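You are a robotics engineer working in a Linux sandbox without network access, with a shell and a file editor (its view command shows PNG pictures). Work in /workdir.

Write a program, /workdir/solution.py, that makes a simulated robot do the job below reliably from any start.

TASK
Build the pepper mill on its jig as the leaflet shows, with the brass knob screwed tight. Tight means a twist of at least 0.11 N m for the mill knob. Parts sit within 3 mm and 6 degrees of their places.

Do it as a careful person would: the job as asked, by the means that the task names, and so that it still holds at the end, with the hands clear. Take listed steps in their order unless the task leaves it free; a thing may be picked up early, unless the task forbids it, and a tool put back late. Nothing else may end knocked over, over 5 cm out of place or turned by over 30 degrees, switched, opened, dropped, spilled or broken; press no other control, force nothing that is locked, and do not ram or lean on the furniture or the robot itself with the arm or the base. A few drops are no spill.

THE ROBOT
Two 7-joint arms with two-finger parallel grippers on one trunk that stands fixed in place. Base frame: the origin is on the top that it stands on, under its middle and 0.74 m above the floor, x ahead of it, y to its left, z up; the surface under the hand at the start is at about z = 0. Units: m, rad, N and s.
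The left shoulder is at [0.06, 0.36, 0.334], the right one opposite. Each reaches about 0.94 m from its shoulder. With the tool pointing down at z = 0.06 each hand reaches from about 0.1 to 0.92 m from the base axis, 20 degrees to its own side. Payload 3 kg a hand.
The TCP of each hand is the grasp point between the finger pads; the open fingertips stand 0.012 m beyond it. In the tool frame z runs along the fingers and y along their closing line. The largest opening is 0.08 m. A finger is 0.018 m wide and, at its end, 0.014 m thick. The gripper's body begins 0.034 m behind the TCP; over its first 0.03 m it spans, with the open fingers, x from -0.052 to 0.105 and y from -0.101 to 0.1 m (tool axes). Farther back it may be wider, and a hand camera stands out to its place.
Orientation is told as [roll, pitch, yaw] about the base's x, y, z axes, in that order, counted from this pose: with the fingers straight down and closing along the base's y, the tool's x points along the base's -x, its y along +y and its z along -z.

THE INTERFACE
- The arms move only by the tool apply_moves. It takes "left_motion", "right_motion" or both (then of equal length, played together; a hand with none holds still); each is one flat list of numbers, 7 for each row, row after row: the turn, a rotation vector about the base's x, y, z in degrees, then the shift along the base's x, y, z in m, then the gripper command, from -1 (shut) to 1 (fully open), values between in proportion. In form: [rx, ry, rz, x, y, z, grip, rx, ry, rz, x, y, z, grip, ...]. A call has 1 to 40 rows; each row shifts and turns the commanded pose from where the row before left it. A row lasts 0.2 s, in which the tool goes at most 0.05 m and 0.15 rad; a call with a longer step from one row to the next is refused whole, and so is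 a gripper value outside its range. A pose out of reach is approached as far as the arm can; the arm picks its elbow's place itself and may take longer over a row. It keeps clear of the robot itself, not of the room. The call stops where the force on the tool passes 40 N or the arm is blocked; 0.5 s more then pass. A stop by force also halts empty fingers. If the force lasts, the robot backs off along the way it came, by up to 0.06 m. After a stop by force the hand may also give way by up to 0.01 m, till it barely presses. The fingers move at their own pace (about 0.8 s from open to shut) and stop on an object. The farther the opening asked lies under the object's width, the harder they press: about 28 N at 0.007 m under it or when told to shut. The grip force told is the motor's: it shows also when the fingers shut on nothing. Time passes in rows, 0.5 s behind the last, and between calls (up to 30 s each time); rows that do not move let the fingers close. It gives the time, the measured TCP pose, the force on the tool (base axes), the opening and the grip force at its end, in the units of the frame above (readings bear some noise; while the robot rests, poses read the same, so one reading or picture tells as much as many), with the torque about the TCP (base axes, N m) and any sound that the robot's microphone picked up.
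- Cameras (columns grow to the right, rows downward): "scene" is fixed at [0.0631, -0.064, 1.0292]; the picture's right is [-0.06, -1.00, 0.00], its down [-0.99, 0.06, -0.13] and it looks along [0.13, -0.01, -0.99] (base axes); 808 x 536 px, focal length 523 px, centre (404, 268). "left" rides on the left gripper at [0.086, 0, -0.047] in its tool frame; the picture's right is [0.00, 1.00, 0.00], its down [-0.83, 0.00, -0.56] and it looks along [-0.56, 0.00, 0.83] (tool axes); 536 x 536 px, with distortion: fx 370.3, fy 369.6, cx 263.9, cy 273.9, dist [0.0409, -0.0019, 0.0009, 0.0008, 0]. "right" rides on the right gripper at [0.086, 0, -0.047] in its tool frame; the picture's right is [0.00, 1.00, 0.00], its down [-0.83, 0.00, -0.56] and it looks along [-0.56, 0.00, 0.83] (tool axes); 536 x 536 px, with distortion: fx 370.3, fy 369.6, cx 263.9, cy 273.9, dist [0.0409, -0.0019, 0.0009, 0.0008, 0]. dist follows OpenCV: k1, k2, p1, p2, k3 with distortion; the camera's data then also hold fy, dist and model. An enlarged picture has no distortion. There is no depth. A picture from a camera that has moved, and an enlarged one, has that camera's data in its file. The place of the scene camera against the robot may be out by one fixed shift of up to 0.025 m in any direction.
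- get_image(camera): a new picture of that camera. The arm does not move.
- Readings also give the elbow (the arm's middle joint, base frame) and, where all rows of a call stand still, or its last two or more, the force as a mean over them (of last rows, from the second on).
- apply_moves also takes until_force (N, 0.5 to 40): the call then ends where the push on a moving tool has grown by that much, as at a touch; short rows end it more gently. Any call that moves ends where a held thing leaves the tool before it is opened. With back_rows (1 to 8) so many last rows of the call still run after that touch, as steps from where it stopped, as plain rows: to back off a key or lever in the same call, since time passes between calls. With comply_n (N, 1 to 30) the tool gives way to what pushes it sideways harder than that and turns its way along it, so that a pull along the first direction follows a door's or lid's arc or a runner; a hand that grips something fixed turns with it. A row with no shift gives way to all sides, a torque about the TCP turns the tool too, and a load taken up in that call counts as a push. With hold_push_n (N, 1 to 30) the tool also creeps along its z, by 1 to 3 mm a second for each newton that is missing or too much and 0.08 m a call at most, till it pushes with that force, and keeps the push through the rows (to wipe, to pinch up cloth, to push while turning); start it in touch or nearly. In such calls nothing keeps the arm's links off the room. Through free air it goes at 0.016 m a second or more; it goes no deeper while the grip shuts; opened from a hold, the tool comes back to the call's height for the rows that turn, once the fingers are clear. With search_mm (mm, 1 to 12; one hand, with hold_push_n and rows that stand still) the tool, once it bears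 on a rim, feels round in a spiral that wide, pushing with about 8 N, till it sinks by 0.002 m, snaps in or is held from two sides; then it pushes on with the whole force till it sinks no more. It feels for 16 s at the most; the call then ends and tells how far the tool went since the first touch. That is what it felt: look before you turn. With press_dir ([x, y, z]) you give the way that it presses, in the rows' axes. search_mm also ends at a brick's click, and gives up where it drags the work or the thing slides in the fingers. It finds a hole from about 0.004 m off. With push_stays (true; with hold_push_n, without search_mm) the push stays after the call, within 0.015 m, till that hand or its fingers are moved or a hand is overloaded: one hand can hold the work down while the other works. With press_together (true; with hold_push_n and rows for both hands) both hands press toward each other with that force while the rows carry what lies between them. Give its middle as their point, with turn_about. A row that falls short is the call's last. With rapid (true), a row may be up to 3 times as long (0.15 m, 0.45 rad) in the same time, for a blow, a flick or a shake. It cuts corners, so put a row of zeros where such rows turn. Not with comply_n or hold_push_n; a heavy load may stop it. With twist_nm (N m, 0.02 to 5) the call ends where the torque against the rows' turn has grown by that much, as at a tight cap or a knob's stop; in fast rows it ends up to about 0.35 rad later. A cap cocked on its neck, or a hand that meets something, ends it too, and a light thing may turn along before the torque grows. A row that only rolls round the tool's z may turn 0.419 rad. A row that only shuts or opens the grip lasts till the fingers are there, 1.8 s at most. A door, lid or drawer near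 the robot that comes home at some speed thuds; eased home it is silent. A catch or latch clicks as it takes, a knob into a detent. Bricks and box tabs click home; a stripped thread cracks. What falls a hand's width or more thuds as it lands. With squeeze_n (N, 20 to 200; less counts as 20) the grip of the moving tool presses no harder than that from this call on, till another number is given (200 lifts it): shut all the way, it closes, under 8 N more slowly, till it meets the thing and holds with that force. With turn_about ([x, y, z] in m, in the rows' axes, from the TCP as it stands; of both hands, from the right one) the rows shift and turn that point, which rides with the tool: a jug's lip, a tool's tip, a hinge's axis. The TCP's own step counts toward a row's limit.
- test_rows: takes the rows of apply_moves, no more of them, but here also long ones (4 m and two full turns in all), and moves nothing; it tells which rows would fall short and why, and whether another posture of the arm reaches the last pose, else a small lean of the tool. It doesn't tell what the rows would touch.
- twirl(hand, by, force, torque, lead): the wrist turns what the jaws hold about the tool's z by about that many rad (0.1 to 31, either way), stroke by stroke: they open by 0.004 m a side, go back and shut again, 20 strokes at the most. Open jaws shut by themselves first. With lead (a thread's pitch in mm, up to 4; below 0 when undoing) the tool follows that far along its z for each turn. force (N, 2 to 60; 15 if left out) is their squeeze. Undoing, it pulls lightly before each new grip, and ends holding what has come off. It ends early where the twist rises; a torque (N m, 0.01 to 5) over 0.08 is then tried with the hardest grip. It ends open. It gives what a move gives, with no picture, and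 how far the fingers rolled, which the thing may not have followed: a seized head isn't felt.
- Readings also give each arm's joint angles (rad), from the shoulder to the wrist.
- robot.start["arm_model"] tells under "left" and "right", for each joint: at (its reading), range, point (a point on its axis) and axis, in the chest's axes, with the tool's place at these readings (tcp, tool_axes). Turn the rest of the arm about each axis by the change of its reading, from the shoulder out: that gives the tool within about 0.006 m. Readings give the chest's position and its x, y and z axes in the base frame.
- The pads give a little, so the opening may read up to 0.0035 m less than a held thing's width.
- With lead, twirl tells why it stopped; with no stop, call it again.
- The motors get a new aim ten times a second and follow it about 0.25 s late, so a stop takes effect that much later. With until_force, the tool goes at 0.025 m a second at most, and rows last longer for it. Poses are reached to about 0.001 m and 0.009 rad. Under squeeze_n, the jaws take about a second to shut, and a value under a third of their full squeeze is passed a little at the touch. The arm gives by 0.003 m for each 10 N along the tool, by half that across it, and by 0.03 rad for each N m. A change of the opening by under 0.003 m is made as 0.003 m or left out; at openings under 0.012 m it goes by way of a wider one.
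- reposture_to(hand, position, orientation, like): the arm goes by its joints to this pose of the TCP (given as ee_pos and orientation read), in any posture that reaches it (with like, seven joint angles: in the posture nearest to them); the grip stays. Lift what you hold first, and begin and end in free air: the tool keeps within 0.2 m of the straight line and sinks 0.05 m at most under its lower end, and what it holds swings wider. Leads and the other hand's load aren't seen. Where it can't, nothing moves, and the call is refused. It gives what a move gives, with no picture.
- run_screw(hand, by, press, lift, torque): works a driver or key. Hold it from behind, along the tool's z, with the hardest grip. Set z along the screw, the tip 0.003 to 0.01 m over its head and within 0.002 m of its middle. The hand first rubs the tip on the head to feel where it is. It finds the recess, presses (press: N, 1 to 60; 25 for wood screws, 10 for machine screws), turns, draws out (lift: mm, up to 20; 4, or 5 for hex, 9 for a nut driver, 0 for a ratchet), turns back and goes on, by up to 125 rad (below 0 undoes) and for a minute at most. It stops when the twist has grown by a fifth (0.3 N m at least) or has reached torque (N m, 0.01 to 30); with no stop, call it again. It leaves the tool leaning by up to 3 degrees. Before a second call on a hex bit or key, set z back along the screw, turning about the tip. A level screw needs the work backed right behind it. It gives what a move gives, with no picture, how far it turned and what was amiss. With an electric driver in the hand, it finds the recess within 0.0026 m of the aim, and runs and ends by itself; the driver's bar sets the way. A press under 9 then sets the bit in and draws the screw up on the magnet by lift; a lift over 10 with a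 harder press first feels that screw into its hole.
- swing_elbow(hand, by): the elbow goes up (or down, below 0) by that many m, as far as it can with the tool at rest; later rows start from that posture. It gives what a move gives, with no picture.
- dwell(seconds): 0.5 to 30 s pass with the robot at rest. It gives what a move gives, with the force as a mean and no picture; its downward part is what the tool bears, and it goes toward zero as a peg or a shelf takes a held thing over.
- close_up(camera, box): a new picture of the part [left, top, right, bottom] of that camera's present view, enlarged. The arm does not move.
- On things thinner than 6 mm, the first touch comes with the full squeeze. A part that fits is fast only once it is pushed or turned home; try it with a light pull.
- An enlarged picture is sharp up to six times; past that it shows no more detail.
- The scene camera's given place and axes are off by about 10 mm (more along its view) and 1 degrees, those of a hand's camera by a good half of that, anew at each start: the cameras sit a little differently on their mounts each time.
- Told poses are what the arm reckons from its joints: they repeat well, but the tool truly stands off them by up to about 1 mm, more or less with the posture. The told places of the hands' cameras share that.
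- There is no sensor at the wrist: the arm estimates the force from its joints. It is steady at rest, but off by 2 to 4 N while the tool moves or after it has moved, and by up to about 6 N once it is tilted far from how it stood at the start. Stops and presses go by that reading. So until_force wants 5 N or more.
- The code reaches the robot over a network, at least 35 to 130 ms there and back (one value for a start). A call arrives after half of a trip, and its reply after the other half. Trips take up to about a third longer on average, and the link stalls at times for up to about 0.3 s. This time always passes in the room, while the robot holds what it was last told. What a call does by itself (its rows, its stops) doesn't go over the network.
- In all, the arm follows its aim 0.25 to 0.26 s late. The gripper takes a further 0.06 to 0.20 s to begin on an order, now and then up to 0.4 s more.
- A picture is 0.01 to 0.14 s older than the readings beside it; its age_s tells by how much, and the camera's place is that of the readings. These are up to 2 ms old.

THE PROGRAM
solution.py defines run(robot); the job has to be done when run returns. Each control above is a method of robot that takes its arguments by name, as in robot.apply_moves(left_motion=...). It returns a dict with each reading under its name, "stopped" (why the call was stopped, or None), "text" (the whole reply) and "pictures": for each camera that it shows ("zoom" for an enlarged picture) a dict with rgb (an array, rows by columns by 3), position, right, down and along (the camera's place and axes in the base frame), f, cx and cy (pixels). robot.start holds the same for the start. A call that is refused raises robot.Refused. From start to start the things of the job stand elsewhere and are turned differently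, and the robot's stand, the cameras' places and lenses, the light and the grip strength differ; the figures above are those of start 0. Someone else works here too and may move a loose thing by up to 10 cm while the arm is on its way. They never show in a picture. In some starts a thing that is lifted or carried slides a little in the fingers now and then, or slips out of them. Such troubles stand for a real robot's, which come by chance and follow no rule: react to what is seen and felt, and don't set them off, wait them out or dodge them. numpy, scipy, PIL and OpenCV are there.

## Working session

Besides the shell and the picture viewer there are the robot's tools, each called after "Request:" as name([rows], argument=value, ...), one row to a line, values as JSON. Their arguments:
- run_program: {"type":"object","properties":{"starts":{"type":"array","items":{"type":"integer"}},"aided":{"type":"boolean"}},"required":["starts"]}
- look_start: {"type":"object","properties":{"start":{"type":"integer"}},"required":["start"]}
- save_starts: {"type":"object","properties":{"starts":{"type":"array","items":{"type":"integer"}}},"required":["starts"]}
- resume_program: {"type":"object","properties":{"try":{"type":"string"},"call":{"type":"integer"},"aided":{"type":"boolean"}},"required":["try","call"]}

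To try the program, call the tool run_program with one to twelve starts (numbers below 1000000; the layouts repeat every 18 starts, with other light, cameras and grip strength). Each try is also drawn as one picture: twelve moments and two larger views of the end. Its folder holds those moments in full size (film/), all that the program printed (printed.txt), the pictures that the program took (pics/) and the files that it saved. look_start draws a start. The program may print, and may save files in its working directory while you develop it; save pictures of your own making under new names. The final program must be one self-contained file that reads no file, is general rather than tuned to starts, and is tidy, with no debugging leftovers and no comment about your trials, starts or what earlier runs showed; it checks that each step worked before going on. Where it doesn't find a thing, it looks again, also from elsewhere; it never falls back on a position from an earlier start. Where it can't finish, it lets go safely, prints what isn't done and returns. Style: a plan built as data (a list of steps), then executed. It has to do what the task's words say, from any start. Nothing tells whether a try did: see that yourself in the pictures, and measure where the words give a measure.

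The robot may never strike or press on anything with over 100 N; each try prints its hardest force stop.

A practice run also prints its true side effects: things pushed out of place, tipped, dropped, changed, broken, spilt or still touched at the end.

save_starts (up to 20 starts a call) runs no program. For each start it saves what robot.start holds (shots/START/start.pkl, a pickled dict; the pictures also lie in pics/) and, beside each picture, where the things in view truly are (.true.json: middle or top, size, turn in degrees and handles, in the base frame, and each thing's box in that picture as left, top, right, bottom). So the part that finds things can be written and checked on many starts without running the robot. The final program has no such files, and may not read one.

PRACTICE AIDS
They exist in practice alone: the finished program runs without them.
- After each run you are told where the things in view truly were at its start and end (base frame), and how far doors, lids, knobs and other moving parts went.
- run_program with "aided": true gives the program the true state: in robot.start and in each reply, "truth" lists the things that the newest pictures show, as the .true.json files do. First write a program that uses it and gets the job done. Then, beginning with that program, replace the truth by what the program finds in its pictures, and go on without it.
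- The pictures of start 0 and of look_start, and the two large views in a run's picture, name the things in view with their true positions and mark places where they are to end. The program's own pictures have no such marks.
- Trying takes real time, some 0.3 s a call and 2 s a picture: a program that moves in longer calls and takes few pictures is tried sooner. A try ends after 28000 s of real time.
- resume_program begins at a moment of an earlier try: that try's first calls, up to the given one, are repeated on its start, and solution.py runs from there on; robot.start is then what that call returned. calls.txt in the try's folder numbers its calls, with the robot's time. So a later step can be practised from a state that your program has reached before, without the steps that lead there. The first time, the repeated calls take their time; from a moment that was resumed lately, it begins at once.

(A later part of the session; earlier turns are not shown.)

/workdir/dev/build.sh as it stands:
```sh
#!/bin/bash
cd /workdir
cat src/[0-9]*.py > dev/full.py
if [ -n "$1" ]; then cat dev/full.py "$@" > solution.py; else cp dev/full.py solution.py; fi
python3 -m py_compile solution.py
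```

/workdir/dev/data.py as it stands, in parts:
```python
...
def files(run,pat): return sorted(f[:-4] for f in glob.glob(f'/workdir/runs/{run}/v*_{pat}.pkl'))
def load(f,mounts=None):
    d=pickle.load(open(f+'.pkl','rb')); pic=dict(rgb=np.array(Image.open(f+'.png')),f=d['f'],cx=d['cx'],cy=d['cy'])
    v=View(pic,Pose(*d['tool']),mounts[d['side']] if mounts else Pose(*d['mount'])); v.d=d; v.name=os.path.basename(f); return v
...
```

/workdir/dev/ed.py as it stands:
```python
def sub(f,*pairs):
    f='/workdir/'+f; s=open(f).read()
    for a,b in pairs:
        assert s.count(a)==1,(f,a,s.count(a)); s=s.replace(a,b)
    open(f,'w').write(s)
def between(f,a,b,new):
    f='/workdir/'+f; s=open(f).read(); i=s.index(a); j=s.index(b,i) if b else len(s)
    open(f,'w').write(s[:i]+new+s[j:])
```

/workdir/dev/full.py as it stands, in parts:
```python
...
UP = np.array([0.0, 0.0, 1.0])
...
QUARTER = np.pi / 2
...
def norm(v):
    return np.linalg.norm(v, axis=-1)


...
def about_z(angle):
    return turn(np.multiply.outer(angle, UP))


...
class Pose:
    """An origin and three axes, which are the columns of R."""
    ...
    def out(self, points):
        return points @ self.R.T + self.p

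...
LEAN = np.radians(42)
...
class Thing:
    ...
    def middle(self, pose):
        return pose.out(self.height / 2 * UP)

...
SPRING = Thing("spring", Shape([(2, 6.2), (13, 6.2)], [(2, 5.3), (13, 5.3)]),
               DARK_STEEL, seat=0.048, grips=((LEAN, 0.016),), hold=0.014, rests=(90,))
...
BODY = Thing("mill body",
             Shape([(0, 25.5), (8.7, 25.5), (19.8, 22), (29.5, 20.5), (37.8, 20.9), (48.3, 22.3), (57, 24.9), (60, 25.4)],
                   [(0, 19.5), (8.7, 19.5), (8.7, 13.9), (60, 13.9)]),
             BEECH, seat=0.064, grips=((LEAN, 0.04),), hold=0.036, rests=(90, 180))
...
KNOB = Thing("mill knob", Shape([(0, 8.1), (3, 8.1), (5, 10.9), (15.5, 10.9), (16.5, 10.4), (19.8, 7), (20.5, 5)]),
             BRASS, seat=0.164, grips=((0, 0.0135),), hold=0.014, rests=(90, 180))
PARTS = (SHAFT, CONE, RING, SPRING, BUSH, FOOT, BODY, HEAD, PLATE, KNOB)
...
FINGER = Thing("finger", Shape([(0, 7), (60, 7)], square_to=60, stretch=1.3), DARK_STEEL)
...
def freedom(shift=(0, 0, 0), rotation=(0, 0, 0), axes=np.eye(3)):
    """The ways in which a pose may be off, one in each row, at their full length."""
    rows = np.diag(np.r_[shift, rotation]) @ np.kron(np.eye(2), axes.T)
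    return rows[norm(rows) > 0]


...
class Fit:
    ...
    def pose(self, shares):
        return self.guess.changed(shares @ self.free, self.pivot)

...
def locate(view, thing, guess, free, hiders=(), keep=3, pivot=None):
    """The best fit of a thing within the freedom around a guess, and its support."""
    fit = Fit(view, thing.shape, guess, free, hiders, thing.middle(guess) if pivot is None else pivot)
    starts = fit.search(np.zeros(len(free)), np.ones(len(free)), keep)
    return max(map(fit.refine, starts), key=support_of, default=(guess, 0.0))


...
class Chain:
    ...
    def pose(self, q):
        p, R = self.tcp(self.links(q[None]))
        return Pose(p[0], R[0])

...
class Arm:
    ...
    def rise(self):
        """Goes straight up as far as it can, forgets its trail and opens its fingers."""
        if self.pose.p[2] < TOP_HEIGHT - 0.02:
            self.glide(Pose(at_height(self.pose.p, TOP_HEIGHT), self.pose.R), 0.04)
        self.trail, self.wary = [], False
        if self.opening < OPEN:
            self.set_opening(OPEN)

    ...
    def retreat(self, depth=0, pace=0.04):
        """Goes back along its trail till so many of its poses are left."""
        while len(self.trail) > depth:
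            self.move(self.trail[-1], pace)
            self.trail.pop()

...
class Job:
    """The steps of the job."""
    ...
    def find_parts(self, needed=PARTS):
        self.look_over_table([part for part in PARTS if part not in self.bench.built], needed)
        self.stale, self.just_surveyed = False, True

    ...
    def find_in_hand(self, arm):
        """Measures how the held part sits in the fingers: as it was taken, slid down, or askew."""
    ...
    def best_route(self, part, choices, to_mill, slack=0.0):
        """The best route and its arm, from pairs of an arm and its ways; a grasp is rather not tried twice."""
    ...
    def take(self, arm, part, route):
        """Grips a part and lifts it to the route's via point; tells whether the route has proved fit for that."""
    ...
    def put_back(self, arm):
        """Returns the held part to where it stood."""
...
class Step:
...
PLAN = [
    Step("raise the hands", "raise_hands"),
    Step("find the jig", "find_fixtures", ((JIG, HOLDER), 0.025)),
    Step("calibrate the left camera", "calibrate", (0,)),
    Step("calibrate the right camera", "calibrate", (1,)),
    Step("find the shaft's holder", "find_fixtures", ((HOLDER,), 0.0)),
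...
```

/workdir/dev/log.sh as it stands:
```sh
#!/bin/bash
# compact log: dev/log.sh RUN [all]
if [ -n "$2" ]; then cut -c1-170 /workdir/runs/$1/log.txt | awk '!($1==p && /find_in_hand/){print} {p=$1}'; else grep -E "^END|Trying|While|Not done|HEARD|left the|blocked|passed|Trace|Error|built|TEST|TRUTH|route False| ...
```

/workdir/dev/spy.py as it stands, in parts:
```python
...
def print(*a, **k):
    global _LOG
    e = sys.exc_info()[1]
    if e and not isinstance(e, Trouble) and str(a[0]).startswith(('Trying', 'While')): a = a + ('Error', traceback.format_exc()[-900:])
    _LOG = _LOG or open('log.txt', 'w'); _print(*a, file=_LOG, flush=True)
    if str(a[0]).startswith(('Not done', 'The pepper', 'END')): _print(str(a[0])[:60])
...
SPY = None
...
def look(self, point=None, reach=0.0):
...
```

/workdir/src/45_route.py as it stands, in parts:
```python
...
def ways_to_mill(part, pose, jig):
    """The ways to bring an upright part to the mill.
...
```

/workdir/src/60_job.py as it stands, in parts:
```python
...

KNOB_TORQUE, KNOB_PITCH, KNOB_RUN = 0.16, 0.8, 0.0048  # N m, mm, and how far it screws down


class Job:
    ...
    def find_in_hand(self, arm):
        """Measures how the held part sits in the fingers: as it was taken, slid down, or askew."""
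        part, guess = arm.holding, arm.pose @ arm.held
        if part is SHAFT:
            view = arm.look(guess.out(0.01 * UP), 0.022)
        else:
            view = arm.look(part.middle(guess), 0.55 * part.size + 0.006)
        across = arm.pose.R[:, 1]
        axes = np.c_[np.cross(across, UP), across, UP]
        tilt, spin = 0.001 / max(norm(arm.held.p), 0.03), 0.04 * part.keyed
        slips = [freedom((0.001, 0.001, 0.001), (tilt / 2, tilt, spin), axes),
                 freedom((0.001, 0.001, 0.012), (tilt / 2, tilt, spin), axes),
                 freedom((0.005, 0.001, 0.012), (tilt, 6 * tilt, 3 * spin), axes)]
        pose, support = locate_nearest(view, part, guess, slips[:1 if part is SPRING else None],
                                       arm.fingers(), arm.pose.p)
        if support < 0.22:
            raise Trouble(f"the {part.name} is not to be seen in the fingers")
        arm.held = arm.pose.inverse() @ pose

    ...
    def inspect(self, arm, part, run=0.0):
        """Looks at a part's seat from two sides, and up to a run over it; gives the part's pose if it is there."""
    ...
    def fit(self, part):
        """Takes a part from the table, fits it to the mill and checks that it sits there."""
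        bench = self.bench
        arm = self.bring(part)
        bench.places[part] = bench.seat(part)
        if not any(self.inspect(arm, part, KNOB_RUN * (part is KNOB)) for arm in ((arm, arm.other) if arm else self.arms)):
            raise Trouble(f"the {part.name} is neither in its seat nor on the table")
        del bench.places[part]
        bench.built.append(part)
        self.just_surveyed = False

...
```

```bash
cd /workdir && grep -H "find_in_hand" runs/01[5-9]*/log.txt runs/02[0-3]*/log.txt | sed 's/runs\///; s/\/log.txt://' | awk '{split($0,a,"tilt "); split(a[2],b,"[/ ]"); if (b[2]>3 && b[2]<170) print}' | cut -c1-150 | head -70; grep -H "find_in_hand" runs/01[5-9]*/log.txt runs/02[0-3]*/log.txt | awk '{print $1,$2}' | sort -u | wc -l
```

```text
015_start24  v0297_find_in_hand mill body sup 0.29 d [ 0.1 -1.   0.9] err [ 0.5 -0.7 -3.3] tilt 2/4
015_start24  v0297_find_in_hand mill body sup 0.57 d [ 0.3 -1.   5.5] err [ 0.7 -0.7  1.3] tilt 2/4
015_start24  v0297_find_in_hand mill body sup 0.80 d [-0.6 -0.2  4.9] err [-0.2  0.1  0.7] tilt 4/4
015_start30  v0304_find_in_hand mill body sup 0.20 d [ 0.8 -0.1  0.6] err [ 0.4  0.1 -3. ] tilt 2/4
015_start30  v0304_find_in_hand mill body sup 0.32 d [ 0.8 -0.3  4.1] err [ 0.5 -0.1  0.5] tilt 2/4
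015_start30  v0304_find_in_hand mill body sup 0.78 d [ 0.2 -0.1  4.5] err [-0.2  0.1  0.9] tilt 4/4
021_start53  v0355_find_in_hand mill body sup 0.13 d [-0.5 -0.3  0.3] err [-1.5 -0.9 -3.1] tilt 2/6
021_start53  v0355_find_in_hand mill body sup 0.19 d [1.2 0.1 8. ] err [ 0.2 -0.4  4.6] tilt 1/6
021_start53  v0355_find_in_hand mill body sup 0.81 d [-0.4  0.1  4.6] err [-1.4 -0.5  1.2] tilt 6/6
021_start54  v0345_find_in_hand mill body sup 0.14 d [ 0.5 -0.9 -0.9] err [ 0.4 -0.8 -5.5] tilt 1/5
021_start54  v0345_find_in_hand mill body sup 0.25 d [0.6 0.8 8.2] err [0.6 0.9 3.6] tilt 1/5
021_start54  v0345_find_in_hand mill body sup 0.78 d [-0.2 -0.7  5.1] err [-0.2 -0.6  0.5] tilt 5/5
021_start56  v0342_find_in_hand mill body sup 0.17 d [0.1 0.7 1. ] err [ 0.4  0.7 -3.2] tilt 2/6
021_start56  v0342_find_in_hand mill body sup 0.53 d [0.3 1.  6. ] err [0.6 1.  1.8] tilt 2/6
021_start56  v0342_find_in_hand mill body sup 0.86 d [-1.5 -0.   5.5] err [-1.2 -0.   1.3] tilt 5/6
021_start57  v0296_find_in_hand mill body sup 0.30 d [ 1.2 -0.2  1. ] err [ 1.4  0.  -1.8] tilt 2/4
021_start57  v0296_find_in_hand mill body sup 0.51 d [1.1 0.  3.7] err [1.2 0.2 0.9] tilt 2/4
021_start57  v0296_find_in_hand mill body sup 0.87 d [ 0.1 -0.3  3.7] err [ 0.3 -0.1  0.9] tilt 4/4
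021_start60  v0344_find_in_hand mill body sup 0.16 d [0.9 0.1 1. ] err [ 1.7  0.1 -2.8] tilt 1/4
021_start60  v0344_find_in_hand mill body sup 0.48 d [1.  0.3 4.6] err [1.9 0.4 0.8] tilt 1/4
021_start60  v0344_find_in_hand mill body sup 0.80 d [-0.1  0.7  4.7] err [0.7 0.7 0.9] tilt 4/4
021_start67  v0297_find_in_hand mill body sup 0.24 d [ 0.4  0.6 -0.2] err [ 0.8  0.5 -4. ] tilt 1/4
021_start67  v0297_find_in_hand mill body sup 0.51 d [0.6 0.4 4.2] err [1.  0.3 0.4] tilt 2/4
021_start67  v0297_find_in_hand mill body sup 0.88 d [-0.2 -0.2  4.2] err [ 0.1 -0.2  0.4] tilt 4/4
021_start68  v0281_find_in_hand mill body sup 0.12 d [-0.5  0.3 -0.3] err [-0.3 -0.2 -4.3] tilt 1/6
021_start68  v0281_find_in_hand mill body sup 0.22 d [ 0.5 -0.5  8.3] err [ 0.7 -0.9  4.3] tilt 1/6
021_start68  v0281_find_in_hand mill body sup 0.76 d [-0.1  0.7  4.2] err [0.1 0.3 0.2] tilt 6/6
021_start70  v0449_find_in_hand mill body sup 0.27 d [-0.   1.3  1. ] err [-0.5  2.1 -1.4] tilt 2/4
021_start70  v0449_find_in_hand mill body sup 0.60 d [-0.4 -0.3  4. ] err [-0.9  0.5  1.6] tilt 2/4
021_start70  v0449_find_in_hand mill body sup 0.84 d [ 0.9 -0.7  3.9] err [0.4 0.  1.5] tilt 4/4
022_start100  v0290_find_in_hand mill body sup 0.33 d [-1.  -0.3  0.9] err [-0.9 -0.6 -2.3] tilt 2/4
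022_start100  v0290_find_in_hand mill body sup 0.62 d [-0.6 -0.5  4.5] err [-0.6 -0.8  1.3] tilt 2/4
022_start100  v0290_find_in_hand mill body sup 0.80 d [-0.8  0.6  4.2] err [-0.8  0.3  1. ] tilt 4/4
022_start101  v0304_find_in_hand mill body sup 0.25 d [-0.2  1.2  1. ] err [ 0.7  1.6 -1.2] tilt 2/4
022_start101  v0304_find_in_hand mill body sup 0.61 d [0.5 0.5 3.8] err [1.4 0.9 1.6] tilt 2/4
022_start101  v0304_find_in_hand mill body sup 0.87 d [-0.4 -0.4  3.8] err [0.5 0.  1.6] tilt 4/4
022_start104  v0268_find_in_hand mill body sup 0.19 d [ 0.5 -1.2  1. ] err [ 1.6 -1.3 -2.4] tilt 2/5
022_start104  v0268_find_in_hand mill body sup 0.53 d [ 0.7 -0.3  4.4] err [ 1.8 -0.4  1. ] tilt 2/5
022_start104  v0268_find_in_hand mill body sup 0.88 d [-1.3  0.3  4.2] err [-0.2  0.2  0.8] tilt 5/5
022_start108  v0315_find_in_hand mill body sup 0.11 d [0.7 1.1 1. ] err [ 2.9  1.6 -2.9] tilt 1/6
022_start108  v0315_find_in_hand mill body sup 0.28 d [ 0.7 -1.1  6.3] err [ 2.9 -0.6  2.4] tilt 2/6
022_start108  v0315_find_in_hand mill body sup 0.77 d [-1.  -0.1  4.5] err [1.1 0.3 0.6] tilt 6/6
022_start110  v0262_find_in_hand mill body sup 0.06 d [-0.   0.9  0.4] err [-0.   1.3 -4.8] tilt 1/9
022_start110  v0262_find_in_hand mill body sup 0.11 d [ 0.9  0.1 12. ] err [1.  0.5 6.8] tilt 1/9
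022_start110  v0262_find_in_hand mill body sup 0.67 d [-0.1 -0.8  5. ] err [-0.1 -0.4 -0.2] tilt 8/9
023_start116  v0337_find_in_hand mill body sup 0.23 d [-0.2 -0.3  1. ] err [-0.3 -0.1 -2.3] tilt 1/4
023_start116  v0337_find_in_hand mill body sup 0.26 d [ 0.7 -0.5  8. ] err [ 0.7 -0.3  4.7] tilt 1/4
023_start116  v0337_find_in_hand mill body sup 0.72 d [ 0.7 -0.3  4.4] err [ 0.7 -0.1  1.1] tilt 4/4
023_start117  v0421_find_in_hand mill body sup 0.14 d [-0.1 -0.7  0.9] err [-0.3 -0.8 -3.2] tilt 1/5
023_start117  v0421_find_in_hand mill body sup 0.22 d [0.7 0.9 7.7] err [0.5 0.8 3.6] tilt 1/5
023_start117  v0421_find_in_hand mill body sup 0.82 d [ 0.2 -0.4  4.6] err [-0.1 -0.4  0.5] tilt 5/5
023_start118  v0438_find_in_hand mill body sup 0.07 d [ 0.3 -0.3  0. ] err [ 1.3 -3.3 -0.8] tilt 0/22
023_start118  v0438_find_in_hand mill body sup 0.08 d [0.2 0.5 7.9] err [ 1.2 -2.5  7.1] tilt 1/22
023_start118  v0438_find_in_hand mill body sup 0.26 d [ 1.8 -3.1  8.1] err [ 2.8 -6.1  7.3] tilt 8/22
023_start118  v0443_find_in_hand mill body sup 0.26 d [-0.8  0.3 -0.1] err [ 1.4 -4.4  7.3] tilt 2/13
023_start118  v0443_find_in_hand mill body sup 0.27 d [ 0.4 -0.9 -7.4] err [ 2.6 -5.6 -0. ] tilt 2/13
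023_start118  v0443_find_in_hand mill body sup 0.37 d [-1.2  2.8 -6.5] err [ 1.  -2.   0.9] tilt 11/13
427
```

```bash
cd /workdir/dev && cat > t_held.py <<'EOF'
from data import *
import multiprocessing as mp
ALL={t.name:t for t in PARTS}
def work(f):
    v=load(f); d=v.d; name,p,R=d['held']; part=ALL[name]; t=d['truth'].get(name)
    if not t or part is SPRING: return
    held=Pose(p,R); guess=v.tool@held; across=v.tool.R[:,1]; axes=np.c_[np.cross(across,UP),across,UP]
    hid=[(FINGER, v.tool @ Pose(np.array([0, s * (d['gap'] / 2 + 0.007), -0.049]), about_z(QUARTER))) for s in (-1,1)]
    tilt,spin=.001/max(norm(held.p),.03),.04*part.keyed; out=[]
    for fr in (freedom((0.001, 0.001, 0.001), (tilt / 2, tilt, spin), axes),freedom((0.001, 0.001, 0.012), (tilt / 2, tilt, spin), axes),freedom((0.005, 0.001, 0.012), (tilt, 6 * tilt, 3 * spin), axes),freedom((0.005, 0.001, 0.012), (tilt, 18 * tilt, 3 * spin), axes)):
        t0=time.time(); pose,s=locate(v,part,guess,fr,hid,pivot=v.tool.p); out.append((s,norm(part.middle(pose)-t['centre'])*1000,np.degrees(pose.tilt),time.time()-t0))
    return f,name,t['tilt'],np.array(out)
if __name__=='__main__':
    F=[f for r in ('022*','023_start11[68]') for f in files(r,'find_in_hand')]
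    for r in mp.Pool(2).map(work,F):
        if r:
            f,name,tt,o=r; a=np.argmax(o[:3,0]-.08*np.arange(3)); b=np.argmax(o[:,0]-.08*np.arange(4))
            if a!=b or o[a,0]<.45 or o[a,1]>2.5: print(f[14:36],name,tt,a,b,o[a].round(2),o[3].round(2))
EOF
time python3 t_held.py
```

```text
022_start101/v0272_fin mill foot 0 1 1 [0.71 2.95 0.4  0.22] [0.71 2.95 0.41 0.63]
023_start118/v0438_fin mill body 22 2 3 [0.29 7.25 8.11 0.46] [ 0.54  1.49 21.4   0.64]
023_start118/v0443_fin mill body 13 0 3 [0.26 9.6  1.02 0.26] [ 0.53  1.18 13.15  0.44]
real	2m14.578s
user	4m4.188s
sys	0m13.777s
```

```bash
cd /workdir && cat > /tmp/e.py <<'EOF'
import sys; sys.path.insert(0,'dev')
from ed import *
sub('src/60_job.py',
('''        slips = [freedom((0.001, 0.001, 0.001), (tilt / 2, tilt, spin), axes),
                 freedom((0.001, 0.001, 0.012), (tilt / 2, tilt, spin), axes),
                 freedom((0.005, 0.001, 0.012), (tilt, 6 * tilt, 3 * spin), axes)]
''','''        slips = [freedom((0.001, 0.001, slide), (tilt / 2, tilt, spin), axes) for slide in (0.001, 0.012)]
        slips += [freedom((0.005, 0.001, 0.012), (tilt, times * tilt, 3 * spin), axes) for times in (6, 18)]
'''),
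('''        if not any(self.inspect(arm, part, KNOB_RUN * (part is KNOB)) for arm in ((arm, arm.other) if arm else self.arms)):
''','''        inspectors = (arm, arm.other) if arm else self.arms
        if not any(self.inspect(each, part, KNOB_RUN * (part is KNOB)) for each in inspectors):
'''),
('''KNOB_RUN = 0.16, 0.8, 0.0048  # N m, mm, and how far it screws down

''','''KNOB_RUN = 0.16, 0.8, 0.0048  # N m, mm, and how far it screws down

'''))
EOF
python3 /tmp/e.py && dev/build.sh dev/spy.py; awk 'length>120{print FILENAME": "FNR}' src/*.py; sed -n 1,22p src/60_job.py
```

```text
src/20_parts.py: 132
src/20_parts.py: 135


# ----------------------------------------------------------------- the job

# Stands for looking at the jig: change of the hand's yaw, its lean, the camera's distance.
CALIBRATION_STANDS = (0.0, 0.0, 0.3), (-1.2, 0.0, 0.19), (-0.6, LEAN, 0.19), (0.6, LEAN, 0.19), (1.2, 0.0, 0.19)
INSPECTION_STANDS = (-0.8, 0.0, 0.24), (0.8, 0.0, 0.24), (-0.2, 0.0, 0.3), (1.3, 0.0, 0.3), (-1.3, 0.0, 0.3)

# Where a part is tried next when it doesn't go on: mm along and across the hand, and a turn.
NUDGES = ((0, 0, 0), (0, 0, 0), (1, 0, 0), (-1, 0, 0), (0, 0.8, 0.06), (0, -0.8, -0.06), (2, 0, 0), (-2, 0, 0),
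          (0, 0, 0.14), (0, 0, -0.14), (3, 0, 0), (-3, 0, 0))

DETOUR_PRICE = 2.5  # what it costs to set a part down on the way

KNOB_TORQUE, KNOB_PITCH, KNOB_RUN = 0.16, 0.8, 0.0048  # N m, mm, and how far it screws down


class Job:
    """The steps of the job."""

    def __init__(self, robot):
        self.robot, self.bench = robot, Bench(robot)
```

Request:
run_program(starts=[125,126,127,128,129,130,131,132,133,134,135,136], aided=true)

```text
start 125: the program ran to its end; ended at 1023 s after 481 calls; force stops 0; side effects: none; picture: runs/025_start125/film.png
truly, at the start (base frame, m): mill shaft middle [0.37, 0.26, 0.086], turned -90.0 degrees; grinding cone middle [0.101, 0.247, 0.009], turned 59.0 degrees; grinding ring middle [0.265, -0.404, 0.009], turned -52.0 degrees; spring middle [0.13, 0.148, 0.007], turned 103.0 degrees; guide bush middle [0.43, -0.015, 0.005], turned 51.0 degrees; mill foot middle [0.273, -0.19, 0.03], turned -95.0 degrees; mill body middle [0.382, 0.129, 0.03], turned -67.0 degrees; mill head middle [0.154, -0.103, 0.019], turned 94.0 degrees; drive plate middle [0.299, 0.119, 0.004], turned -47.0 degrees; mill knob middle [0.27, -0.293, 0.01], turned 25.0 degrees; mill leaflet middle [0.579, -0.03, 0.133], turned -90.0 degrees
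truly, at the end (base frame, m): mill foot middle [0.29, -0.03, 0.042], turned -98.0 degrees; mill body middle [0.29, -0.03, 0.094], turned -67.0 degrees; mill head middle [0.29, -0.03, 0.136], turned 94.0 degrees; drive plate middle [0.289, -0.03, 0.16], turned -92.0 degrees; mill knob middle [0.29, -0.03, 0.175], turned 24.0 degrees
The pepper mill is built, and its knob is tight.
END t=1023 calls 481

start 126: the program ran to its end; ended at 1082 s after 526 calls; force stops 0; side effects: none; picture: runs/025_start126/film.png
truly, at the start (base frame, m): mill shaft middle [0.42, 0.21, 0.086], turned -90.0 degrees; grinding cone middle [0.274, 0.248, 0.009], turned 67.0 degrees; grinding ring middle [0.474, -0.092, 0.009], turned 122.0 degrees; spring middle [0.44, 0.052, 0.007], turned -28.0 degrees; guide bush middle [0.125, -0.146, 0.005], turned -6.0 degrees; mill foot middle [0.323, -0.219, 0.03], turned -60.0 degrees; mill body middle [0.285, 0.087, 0.03], turned -150.0 degrees; mill head middle [0.181, -0.268, 0.019], turned 142.0 degrees; drive plate middle [0.095, 0.186, 0.004], turned 54.0 degrees; mill knob middle [0.482, -0.321, 0.01], turned 93.0 degrees; mill leaflet middle [0.624, -0.16, 0.133], turned -88.0 degrees
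truly, at the end (base frame, m): mill shaft middle [0.34, -0.08, 0.096], turned -92.0 degrees; spring middle [0.34, -0.08, 0.055], turned -49.0 degrees; mill foot middle [0.34, -0.079, 0.042], turned -63.0 degrees; mill body middle [0.339, -0.079, 0.094], turned -151.0 degrees; mill head middle [0.34, -0.079, 0.136], turned 141.0 degrees; drive plate middle [0.34, -0.079, 0.16], turned 90.0 degrees; mill knob middle [0.34, -0.079, 0.175], turned 91.0 degrees
The pepper mill is built, and its knob is tight.
END t=1082 calls 526

start 127: the program ran to its end; ended at 1039 s after 457 calls; force stops 0; side effects: none; picture: runs/025_start127/film.png
truly, at the start (base frame, m): mill shaft middle [0.42, 0.31, 0.086], turned -90.0 degrees; grinding cone middle [0.174, 0.242, 0.009], turned -100.0 degrees; grinding ring middle [0.171, -0.21, 0.009], turned 39.0 degrees; spring middle [0.332, 0.281, 0.007], turned 86.0 degrees; guide bush middle [0.403, -0.228, 0.005], turned -43.0 degrees; mill foot middle [0.165, -0.027, 0.03], turned -49.0 degrees; mill body middle [0.258, 0.164, 0.03], turned 67.0 degrees; mill head middle [0.26, -0.164, 0.019], turned 177.0 degrees; drive plate middle [0.351, 0.122, 0.004], turned -30.0 degrees; mill knob middle [0.339, -0.333, 0.01], turned -83.0 degrees; mill leaflet middle [0.597, 0.09, 0.133], turned -88.0 degrees
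truly, at the end (base frame, m): mill foot middle [0.34, 0.019, 0.042], turned -49.0 degrees; mill body middle [0.34, 0.02, 0.094], turned 67.0 degrees; mill head middle [0.34, 0.02, 0.136], turned 178.0 degrees; drive plate middle [0.34, 0.02, 0.16], turned -93.0 degrees; mill knob middle [0.34, 0.02, 0.175], turned -83.0 degrees
The pepper mill is built, and its knob is tight.
END t=1039 calls 457

start 128: the program ran to its end; ended at 944 s after 423 calls; force stops 0; side effects: none; picture: runs/025_start128/film.png
truly, at the start (base frame, m): mill shaft middle [0.42, 0.16, 0.086], turned -90.0 degrees; grinding cone middle [0.217, 0.141, 0.009], turned 97.0 degrees; grinding ring middle [0.288, -0.332, 0.009], turned 149.0 degrees; spring middle [0.272, 0.102, 0.007], turned -87.0 degrees; guide bush middle [0.267, -0.272, 0.005], turned -159.0 degrees; mill body middle [0.244, -0.002, 0.03], turned 47.0 degrees; mill head middle [0.435, -0.207, 0.019], turned 155.0 degrees; drive plate middle [0.592, 0.174, 0.004], turned -168.0 degrees; mill knob middle [0.37, -0.308, 0.01], turned 42.0 degrees; mill leaflet middle [0.596, -0.08, 0.133], turned -90.0 degrees
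truly, at the end (base frame, m): mill foot middle [0.34, -0.13, 0.042], turned 8.0 degrees; mill body middle [0.34, -0.13, 0.094], turned 45.0 degrees; mill head middle [0.34, -0.13, 0.136], turned 154.0 degrees; drive plate middle [0.34, -0.13, 0.16], turned 178.0 degrees; mill knob middle [0.34, -0.13, 0.175], turned 46.0 degrees
The pepper mill is built, and its knob is tight.
END t=944 calls 423

start 129: the program ran to its end; ended at 887 s after 395 calls; force stops 0; side effects: none; picture: runs/025_start129/film.png
truly, at the start (base frame, m): mill shaft middle [0.42, 0.26, 0.086], turned -90.0 degrees; grinding cone middle [0.286, 0.18, 0.009], turned 152.0 degrees; grinding ring middle [0.387, -0.309, 0.009], turned 156.0 degrees; spring middle [0.344, 0.15, 0.007], turned -174.0 degrees; guide bush middle [0.237, -0.354, 0.005], turned -39.0 degrees; mill foot middle [0.419, 0.098, 0.03], turned -70.0 degrees; mill body middle [0.497, 0.326, 0.03], turned -142.0 degrees; mill head middle [0.13, -0.038, 0.019], turned -19.0 degrees; drive plate middle [0.159, 0.143, 0.004], turned -96.0 degrees; mill knob middle [0.425, -0.104, 0.01], turned -166.0 degrees; mill leaflet middle [0.621, -0.053, 0.133], turned -89.0 degrees
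truly, at the end (base frame, m): mill shaft middle [0.34, -0.03, 0.096], turned -91.0 degrees; mill foot middle [0.34, -0.03, 0.042], turned -68.0 degrees; mill body middle [0.339, -0.03, 0.094], turned -143.0 degrees; mill head middle [0.34, -0.03, 0.136], turned -18.0 degrees; drive plate middle [0.34, -0.03, 0.16], turned -92.0 degrees; mill knob middle [0.34, -0.03, 0.175], turned -158.0 degrees
The pepper mill is built, and its knob is tight.
END t=887 calls 395

start 130: the program ran to its end; ended at 944 s after 439 calls; force stops 0; side effects: none; picture: runs/025_start130/film.png
truly, at the start (base frame, m): mill shaft middle [0.42, 0.26, 0.086], turned -90.0 degrees; grinding cone middle [0.433, 0.351, 0.009], turned -144.0 degrees; grinding ring middle [0.266, 0.043, 0.009], turned 34.0 degrees; spring middle [0.407, -0.117, 0.007], turned -15.0 degrees; guide bush middle [0.34, -0.2, 0.005], turned -23.0 degrees; mill foot middle [0.18, -0.007, 0.03], turned 90.0 degrees; mill body middle [0.441, 0.154, 0.03], turned -53.0 degrees; mill head middle [0.501, -0.313, 0.019], turned 127.0 degrees; drive plate middle [0.484, 0.289, 0.004], turned 0.0 degrees; mill knob middle [0.287, -0.378, 0.01], turned 67.0 degrees; mill leaflet middle [0.615, -0.041, 0.133], turned -87.0 degrees
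truly, at the end (base frame, m): mill shaft middle [0.34, -0.03, 0.096], turned -92.0 degrees; grinding cone middle [0.34, -0.03, 0.039], turned 179.0 degrees; mill foot middle [0.34, -0.03, 0.042], turned 90.0 degrees; mill body middle [0.34, -0.03, 0.094], turned -53.0 degrees; mill head middle [0.34, -0.03, 0.136], turned 127.0 degrees; drive plate middle [0.34, -0.03, 0.16], turned -2.0 degrees; mill knob middle [0.34, -0.03, 0.175], turned 66.0 degrees
The pepper mill is built, and its knob is tight.
END t=944 calls 439

start 131: the program ran to its end; ended at 1002 s after 459 calls; force stops 0; side effects: none; picture: runs/025_start131/film.png
truly, at the start (base frame, m): mill shaft middle [0.42, 0.31, 0.086], turned -90.0 degrees; grinding cone middle [0.202, -0.095, 0.009], turned -64.0 degrees; grinding ring middle [0.266, -0.281, 0.009], turned 161.0 degrees; spring middle [0.307, 0.246, 0.007], turned -148.0 degrees; guide bush middle [0.59, -0.288, 0.005], turned -74.0 degrees; mill foot middle [0.444, 0.13, 0.03], turned -71.0 degrees; mill body middle [0.328, 0.177, 0.03], turned -17.0 degrees; mill head middle [0.445, -0.113, 0.019], turned -177.0 degrees; drive plate middle [0.281, 0.309, 0.004], turned 108.0 degrees; mill knob middle [0.184, -0.032, 0.01], turned -70.0 degrees; mill leaflet middle [0.629, 0.02, 0.133], turned -90.0 degrees
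truly, at the end (base frame, m): mill foot middle [0.34, 0.02, 0.042], turned -74.0 degrees; mill body middle [0.341, 0.02, 0.094], turned -89.0 degrees; mill head middle [0.341, 0.021, 0.136], turned -178.0 degrees; drive plate middle [0.341, 0.021, 0.16], turned 88.0 degrees; mill knob middle [0.341, 0.021, 0.175], turned -63.0 degrees
The pepper mill is built, and its knob is tight.
END t=1001 calls 459

start 132: the program ran to its end; ended at 1304 s after 606 calls; force stops 0; side effects: none; picture: runs/025_start132/film.png
truly, at the start (base frame, m): mill shaft middle [0.37, 0.26, 0.086], turned -90.0 degrees; grinding cone middle [0.398, -0.038, 0.009], turned -145.0 degrees; grinding ring middle [0.059, -0.19, 0.009], turned -83.0 degrees; spring middle [0.396, 0.343, 0.007], turned -75.0 degrees; guide bush middle [0.188, 0.027, 0.005], turned -156.0 degrees; mill foot middle [0.308, -0.168, 0.03], turned 131.0 degrees; mill body middle [0.135, 0.154, 0.03], turned 32.0 degrees; mill head middle [0.254, -0.366, 0.019], turned 87.0 degrees; drive plate middle [0.322, 0.178, 0.004], turned -172.0 degrees; mill knob middle [0.147, -0.189, 0.01], turned 16.0 degrees; mill leaflet middle [0.566, -0.044, 0.133], turned -91.0 degrees
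truly, at the end (base frame, m): spring middle [0.29, -0.03, 0.055], turned -41.0 degrees; mill foot middle [0.29, -0.03, 0.042], turned 131.0 degrees; mill body middle [0.29, -0.03, 0.094], turned -45.0 degrees; mill head middle [0.29, -0.03, 0.136], turned 86.0 degrees; drive plate middle [0.29, -0.03, 0.16], turned 179.0 degrees; mill knob middle [0.29, -0.03, 0.175], turned 20.0 degrees
The pepper mill is built, and its knob is tight.
END t=1304 calls 606

start 133: the program ran to its end; ended at 933 s after 424 calls; force stops 0; side effects: none; picture: runs/025_start133/film.png
truly, at the start (base frame, m): mill shaft middle [0.42, 0.21, 0.086], turned -90.0 degrees; grinding cone middle [0.334, 0.045, 0.009], turned -73.0 degrees; grinding ring middle [0.189, -0.157, 0.009], turned -26.0 degrees; guide bush middle [0.126, -0.072, 0.005], turned -112.0 degrees; mill body middle [0.314, 0.174, 0.03], turned -24.0 degrees; mill head middle [0.196, -0.258, 0.019], turned -144.0 degrees; drive plate middle [0.229, 0.085, 0.004], turned -6.0 degrees; mill knob middle [0.413, -0.183, 0.01], turned -6.0 degrees; mill leaflet middle [0.616, -0.054, 0.133], turned -86.0 degrees
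truly, at the end (base frame, m): mill shaft middle [0.34, -0.08, 0.096], turned -92.0 degrees; mill foot middle [0.34, -0.08, 0.042], turned 49.0 degrees; mill body middle [0.34, -0.08, 0.094], turned -25.0 degrees; mill head middle [0.34, -0.08, 0.136], turned -142.0 degrees; drive plate middle [0.341, -0.08, 0.16], turned -1.0 degrees; mill knob middle [0.34, -0.08, 0.175], turned -1.0 degrees
The pepper mill is built, and its knob is tight.
END t=933 calls 424

start 134: the program ran to its end; ended at 846 s after 379 calls; force stops 0; side effects: none; picture: runs/025_start134/film.png
truly, at the start (base frame, m): mill shaft middle [0.42, 0.31, 0.086], turned -90.0 degrees; grinding cone middle [0.157, 0.086, 0.009], turned 80.0 degrees; spring middle [0.233, -0.073, 0.007], turned 75.0 degrees; guide bush middle [0.188, 0.028, 0.005], turned 30.0 degrees; mill foot middle [0.552, -0.218, 0.03], turned 5.0 degrees; mill body middle [0.244, -0.145, 0.03], turned -57.0 degrees; mill head middle [0.446, -0.187, 0.019], turned -71.0 degrees; drive plate middle [0.099, 0.169, 0.004], turned 76.0 degrees; mill knob middle [0.352, -0.12, 0.01], turned 58.0 degrees; mill leaflet middle [0.587, 0.124, 0.133], turned -98.0 degrees
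truly, at the end (base frame, m): mill shaft middle [0.34, 0.02, 0.096], turned 178.0 degrees; mill foot middle [0.34, 0.02, 0.042], turned 8.0 degrees; mill body middle [0.339, 0.02, 0.094], turned -59.0 degrees; mill head middle [0.34, 0.02, 0.136], turned -73.0 degrees; drive plate middle [0.34, 0.019, 0.16], turned 87.0 degrees; mill knob middle [0.34, 0.02, 0.175], turned 63.0 degrees
The pepper mill is built, and its knob is tight.
END t=846 calls 379

start 135: the program ran to its end; ended at 951 s after 437 calls; force stops 0; side effects: none; picture: runs/025_start135/film.png
truly, at the start (base frame, m): mill shaft middle [0.42, 0.21, 0.086], turned -90.0 degrees; grinding cone middle [0.459, 0.023, 0.009], turned 145.0 degrees; grinding ring middle [0.126, -0.168, 0.009], turned 72.0 degrees; spring middle [0.459, 0.118, 0.007], turned 46.0 degrees; guide bush middle [0.236, -0.17, 0.005], turned 146.0 degrees; mill foot middle [0.382, -0.317, 0.03], turned 75.0 degrees; mill body middle [0.209, 0.046, 0.03], turned -70.0 degrees; mill head middle [0.352, -0.48, 0.019], turned 34.0 degrees; drive plate middle [0.314, 0.069, 0.004], turned -37.0 degrees; mill knob middle [0.275, -0.299, 0.01], turned -36.0 degrees; mill leaflet middle [0.622, -0.027, 0.133], turned -89.0 degrees
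truly, at the end (base frame, m): mill foot middle [0.34, -0.08, 0.042], turned 77.0 degrees; mill body middle [0.34, -0.079, 0.094], turned -72.0 degrees; mill head middle [0.341, -0.08, 0.136], turned 34.0 degrees; drive plate middle [0.34, -0.079, 0.16], turned -3.0 degrees; mill knob middle [0.34, -0.079, 0.175], turned -32.0 degrees
The pepper mill is built, and its knob is tight.
END t=950 calls 437

start 136: the program ran to its end; ended at 887 s after 411 calls; force stops 0; side effects: none; picture: runs/025_start136/film.png
truly, at the start (base frame, m): mill shaft middle [0.42, 0.11, 0.086], turned -90.0 degrees; grinding cone middle [0.165, 0.188, 0.009], turned -121.0 degrees; grinding ring middle [0.357, -0.339, 0.009], turned -148.0 degrees; spring middle [0.206, -0.193, 0.007], turned 1.0 degrees; guide bush middle [0.226, -0.153, 0.005], turned 68.0 degrees; mill foot middle [0.354, -0.025, 0.03], turned 93.0 degrees; mill body middle [0.464, -0.265, 0.03], turned 135.0 degrees; mill head middle [0.368, -0.536, 0.019], turned 120.0 degrees; drive plate middle [0.352, 0.181, 0.004], turned 161.0 degrees; mill knob middle [0.155, -0.465, 0.01], turned 119.0 degrees; mill leaflet middle [0.629, -0.18, 0.133], turned -90.0 degrees
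truly, at the end (base frame, m): mill foot middle [0.34, -0.18, 0.042], turned 91.0 degrees; mill body middle [0.34, -0.18, 0.094], turned -164.0 degrees; mill head middle [0.34, -0.18, 0.136], turned 120.0 degrees; drive plate middle [0.341, -0.18, 0.16], turned 178.0 degrees; mill knob middle [0.341, -0.18, 0.175], turned 155.0 degrees
The pepper mill is built, and its knob is tight.
END t=887 calls 411
```

```bash
cd /workdir; for s in $(seq 125 136); do echo "-- $s"; dev/log.sh 025_start$s | grep -v "^END\|^The pepper" | cut -c1-170; done
```

```text
-- 125
  route False left cost 2.75 at [0.104 0.243 0.016] lean 54->54 yaw -60->-60 end [0.42  0.429 0.016]
   [126] TRUTH grinding cone [0.418, 0.433, 0.009] tilt 0 yaw 60.0
  route False left cost 0.38 at [ 0.43  -0.014  0.016] lean 0->0 yaw -15->-75 end [0.5   0.349 0.016]
   [266] TRUTH guide bush [0.5, 0.349, 0.005] tilt 0 yaw -9.0
-- 126
  route False right cost 0.34 at [ 0.472 -0.091  0.016] lean 0->0 yaw 30->60 end [ 0.42  -0.459  0.016]
Trying to fit the grinding ring: the grinding ring is no longer where it was.
  route False left cost 0.30 at [ 0.47  -0.04   0.016] lean 0->0 yaw 30->30 end [0.52  0.341 0.016]
   [193] TRUTH grinding ring [0.52, 0.341, 0.009] tilt 0 yaw 112.0
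   [308] STOP stopped in row 12 (right hand): the held thing left the tool [-0.4, -0.5, 1.6] [0.3232, -0.2175, 0.1063]
Trying to fit the mill foot: the mill foot slipped out of the fingers.
   [427] STOP stopped in row 5 (right hand): the held thing left the tool [-1.7, 0.1, 1.9] [0.1081, 0.1801, 0.0341]
Trying to fit the drive plate: the drive plate slipped out of the fingers.
-- 127
  route False right cost 1.22 at [0.174 0.242 0.016] lean -20->-20 yaw 105->105 end [ 0.48  -0.341  0.016]
   [127] TRUTH grinding cone [0.479, -0.34, 0.009] tilt 0 yaw -98.0
   [240] STOP stopped in row 6 (right hand): the held thing left the tool [-1.3, 3.3, -1.5] [0.4028, -0.2277, 0.2072]
   [240] HEARD thud
Trying to fit the guide bush: the guide bush slipped out of the fingers.
-- 128
  route False left cost 1.19 at [0.592 0.172 0.016] lean -27->-27 yaw -75->-105 end [0.42  0.33  0.016]
   [344] TRUTH drive plate [0.421, 0.332, 0.004] tilt 0 yaw 162.0
-- 129
-- 130
  route False right cost 0.90 at [ 0.287 -0.379  0.016] lean 45->45 yaw -30->-30 end [ 0.42  -0.331  0.016]
   [380] TRUTH mill knob [0.42, -0.33, 0.01] tilt 0 yaw 67.0
-- 131
   [264] STOP stopped in row 4 (left hand): the held thing left the tool [-0.6, 1.5, 1.4] [0.3276, 0.1782, 0.185]
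Trying to fit the mill body: the mill body slipped out of the fingers.
   [271] TRUTH mill body [0.502, 0.155, 0.026] tilt 90 yaw -87.0
  route False left cost 0.94 at [0.494 0.156 0.028] lean -27->63 yaw 3->-27 end [0.4   0.48  0.037]
   [310] TRUTH mill body [0.399, 0.482, 0.03] tilt 0 yaw -88.0
-- 132
  route False left cost 0.27 at [ 0.398 -0.039  0.016] lean 0->0 yaw -45->-45 end [0.48  0.429 0.016]
   [133] TRUTH grinding cone [0.479, 0.429, 0.009] tilt 0 yaw -146.0
  route False left cost 2.32 at [ 0.059 -0.19   0.016] lean 45->45 yaw 45->75 end [0.52  0.329 0.016]
   [203] TRUTH grinding ring [0.52, 0.33, 0.009] tilt 0 yaw -53.0
   [344] STOP stopped in row 14 (right hand): the held thing left the tool [1.5, 1.7, -0.8] [0.1363, 0.153, 0.1054]
Trying to fit the mill body: the mill body slipped out of the fingers.
   [353] TRUTH mill body [0.258, 0.099, 0.03] tilt 180 yaw 96.0
  route False left cost 1.00 at [0.263 0.102 0.034] lean 54->-27 yaw 30->-90 end [0.5   0.349 0.036]
   [386] TRUTH mill body [0.503, 0.346, 0.026] tilt 90 yaw 0.0
  route False left cost 0.42 at [0.503 0.339 0.028] lean -27->63 yaw 90->30 end [0.34  0.429 0.037]
   [421] TRUTH mill body [0.337, 0.429, 0.03] tilt 0 yaw -44.0
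  route False left cost 0.54 at [ 0.148 -0.19   0.015] lean -10->-10 yaw -165->-165 end [0.5   0.349 0.015]
   [546] TRUTH mill knob [0.499, 0.349, 0.01] tilt 0 yaw 17.0
-- 133
   [326] STOP stopped in row 9 (left hand): the held thing left the tool [2.3, 1.5, -1.4] [0.2308, 0.0847, 0.0604]
Trying to fit the drive plate: the drive plate slipped out of the fingers.
-- 134
-- 135
Trying to fit the mill knob: the fingers missed the mill knob.
   [373] TRUTH mill knob [0.332, -0.373, 0.01] tilt 0 yaw -39.0
-- 136
  route False right cost 2.41 at [ 0.158 -0.467  0.016] lean 54->54 yaw -45->-45 end [ 0.4   -0.5    0.016]
   [359] TRUTH mill knob [0.396, -0.496, 0.01] tilt 0 yaw 119.0
```

```bash
cd /workdir && cat > dev/x_grip.py <<'EOF'


def try_grip(self, part, lean, lift):
    object.__setattr__(part, 'grips', ((lean, lift),)); self.tried.clear()
    if self.stale: self.find_parts([part])
    pose = self.bench.places[part]
    route, arm = self.best_route(part, [(a, ways_to_mill(part, pose, a.jig)) for a in self.arms], True)
    assert self.take(arm, part, route)
    arm.look(part.middle(arm.pose @ arm.held), .06); t = SPY.fresh[part.name]; guess = arm.pose @ arm.held
    print('RESULT', part.name, round(np.degrees(lean)), lift, 'gap', arm.gap, 'moved', ((t['centre'] - part.middle(guess)) * 1000).round(1), 'tilt', t['tilt'])
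    self.find_in_hand(arm); self.put_back(arm); arm.retreat(); arm.rise(); self.bench.places[part] = pose
Job.try_grip = try_grip
PLAN[6:] = [Step('grip', 'try_grip', (BODY, LEAN, h), 1) for h in (.04, .043, .046, .05, .054, .058)] + [Step('grip', 'try_grip', (BODY, np.radians(30), h), 1) for h in (.043, .052)]
EOF
dev/build.sh dev/spy.py dev/x_grip.py
```

```text
(no output)
```

Request:
run_program(starts=[128,129,134], aided=true)

```text
start 128: the program ran to its end; ended at 146 s after 83 calls; force stops 0; side effects: none; picture: runs/026_start128/film.png
truly, at the start (base frame, m): mill shaft middle [0.42, 0.16, 0.086], turned -90.0 degrees; grinding cone middle [0.217, 0.141, 0.009], turned 97.0 degrees; grinding ring middle [0.288, -0.332, 0.009], turned 149.0 degrees; spring middle [0.272, 0.102, 0.007], turned -87.0 degrees; guide bush middle [0.267, -0.272, 0.005], turned -159.0 degrees; mill body middle [0.244, -0.002, 0.03], turned 47.0 degrees; mill head middle [0.435, -0.207, 0.019], turned 155.0 degrees; drive plate middle [0.592, 0.174, 0.004], turned -168.0 degrees; mill knob middle [0.37, -0.308, 0.01], turned 42.0 degrees; mill leaflet middle [0.596, -0.08, 0.133], turned -90.0 degrees
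truly, at the end (base frame, m): mill shaft middle [0.42, 0.16, 0.086], turned -90.0 degrees; grinding cone middle [0.217, 0.141, 0.009], turned 97.0 degrees; grinding ring middle [0.288, -0.332, 0.009], turned 149.0 degrees; spring middle [0.272, 0.102, 0.007], turned -87.0 degrees; guide bush middle [0.267, -0.272, 0.005], turned -159.0 degrees; mill foot middle [0.24, -0.537, 0.03], turned 10.0 degrees; mill body middle [0.324, -0.007, 0.03], turned 54.0 degrees; mill head middle [0.435, -0.207, 0.019], turned 155.0 degrees; drive plate middle [0.592, 0.174, 0.004], turned -168.0 degrees; mill knob middle [0.37, -0.308, 0.01], turned 42.0 degrees
Not done: grip; grip; grip; grip; grip; grip; grip; grip.
END t=146 calls 83

start 129: the program ran to its end; ended at 380 s after 222 calls; force stops 0; side effects: none; picture: runs/026_start129/film.png
truly, at the start (base frame, m): mill shaft middle [0.42, 0.26, 0.086], turned -90.0 degrees; grinding cone middle [0.286, 0.18, 0.009], turned 152.0 degrees; grinding ring middle [0.387, -0.309, 0.009], turned 156.0 degrees; spring middle [0.344, 0.15, 0.007], turned -174.0 degrees; guide bush middle [0.237, -0.354, 0.005], turned -39.0 degrees; mill foot middle [0.419, 0.098, 0.03], turned -70.0 degrees; mill body middle [0.497, 0.326, 0.03], turned -142.0 degrees; mill head middle [0.13, -0.038, 0.019], turned -19.0 degrees; drive plate middle [0.159, 0.143, 0.004], turned -96.0 degrees; mill knob middle [0.425, -0.104, 0.01], turned -166.0 degrees; mill leaflet middle [0.621, -0.053, 0.133], turned -89.0 degrees
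truly, at the end (base frame, m): mill shaft middle [0.42, 0.26, 0.086], turned -90.0 degrees; grinding cone middle [0.286, 0.18, 0.009], turned 152.0 degrees; grinding ring middle [0.387, -0.309, 0.009], turned 156.0 degrees; spring middle [0.344, 0.15, 0.007], turned -174.0 degrees; guide bush middle [0.237, -0.354, 0.005], turned -39.0 degrees; mill foot middle [0.419, 0.098, 0.03], turned -70.0 degrees; mill body middle [0.501, 0.327, 0.03], turned -141.0 degrees; mill head middle [0.13, -0.038, 0.019], turned -19.0 degrees; drive plate middle [0.159, 0.143, 0.004], turned -96.0 degrees; mill knob middle [0.425, -0.104, 0.01], turned -166.0 degrees
The pepper mill is built, and its knob is tight.
END t=380 calls 222

start 134: the program ran to its end; ended at 402 s after 226 calls; force stops 0; side effects: none; picture: runs/026_start134/film.png
truly, at the start (base frame, m): mill shaft middle [0.42, 0.31, 0.086], turned -90.0 degrees; grinding cone middle [0.157, 0.086, 0.009], turned 80.0 degrees; spring middle [0.233, -0.073, 0.007], turned 75.0 degrees; guide bush middle [0.188, 0.028, 0.005], turned 30.0 degrees; mill foot middle [0.552, -0.218, 0.03], turned 5.0 degrees; mill body middle [0.244, -0.145, 0.03], turned -57.0 degrees; mill head middle [0.446, -0.187, 0.019], turned -71.0 degrees; drive plate middle [0.099, 0.169, 0.004], turned 76.0 degrees; mill knob middle [0.352, -0.12, 0.01], turned 58.0 degrees; mill leaflet middle [0.587, 0.124, 0.133], turned -98.0 degrees
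truly, at the end (base frame, m): mill shaft middle [0.42, 0.31, 0.086], turned -90.0 degrees; grinding cone middle [0.157, 0.086, 0.009], turned 80.0 degrees; grinding ring middle [0.421, -0.326, 0.009], turned -48.0 degrees; spring middle [0.233, -0.073, 0.007], turned 75.0 degrees; guide bush middle [0.188, 0.028, 0.005], turned 30.0 degrees; mill foot middle [0.552, -0.218, 0.03], turned 5.0 degrees; mill body middle [0.249, -0.14, 0.03], turned -61.0 degrees; mill head middle [0.446, -0.187, 0.019], turned -71.0 degrees; drive plate middle [0.099, 0.169, 0.004], turned 76.0 degrees; mill knob middle [0.352, -0.12, 0.01], turned 58.0 degrees
The pepper mill is built, and its knob is tight.
END t=402 calls 226
```

```bash
cd /workdir && dev/build.sh; for s in 128 129 134; do dev/log.sh 026_start$s; done
```

```text
Trying to grip: the mill body is no longer where it was.
Not done: grip; grip; grip; grip; grip; grip; grip; grip.
END t=146 calls 83
RESULT mill body 42 0.04 gap 0.043 moved [-1.5 -1.4  5.2] tilt 2
RESULT mill body 42 0.043 gap 0.0437 moved [0.7 2.4 3.9] tilt 5
RESULT mill body 42 0.046 gap 0.0493 moved [-0.8  0.1 -0.1] tilt 1
RESULT mill body 42 0.05 gap 0.0508 moved [0.3 0.3 0.6] tilt 1
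RESULT mill body 42 0.054 gap 0.0504 moved [-0.2  0.1 -0.6] tilt 0
RESULT mill body 42 0.058 gap 0.0497 moved [ 0.3 -0.2  0.5] tilt 1
RESULT mill body 30 0.043 gap 0.043 moved [3.  0.9 4.9] tilt 5
RESULT mill body 30 0.052 gap 0.0508 moved [-1.   0.2  0.5] tilt 1
The pepper mill is built, and its knob is tight.
END t=380 calls 222
RESULT mill body 42 0.04 gap 0.0436 moved [0.6 0.2 3.8] tilt 5
RESULT mill body 42 0.043 gap 0.0436 moved [-2.3 -1.3  2.1] tilt 20
RESULT mill body 42 0.046 gap 0.0432 moved [0.8 1.4 7.9] tilt 9
RESULT mill body 42 0.05 gap 0.0504 moved [-0.3 -0.8  0.6] tilt 0
RESULT mill body 42 0.054 gap 0.0508 moved [-0.7 -0.3  0. ] tilt 1
RESULT mill body 42 0.058 gap 0.0504 moved [-0.2 -0.4 -0.1] tilt 1
RESULT mill body 30 0.043 gap 0.0436 moved [0.6 0.5 5.1] tilt 6
RESULT mill body 30 0.052 gap 0.0511 moved [-0.4 -0.7 -0.2] tilt 0
The pepper mill is built, and its knob is tight.
END t=402 calls 226
```

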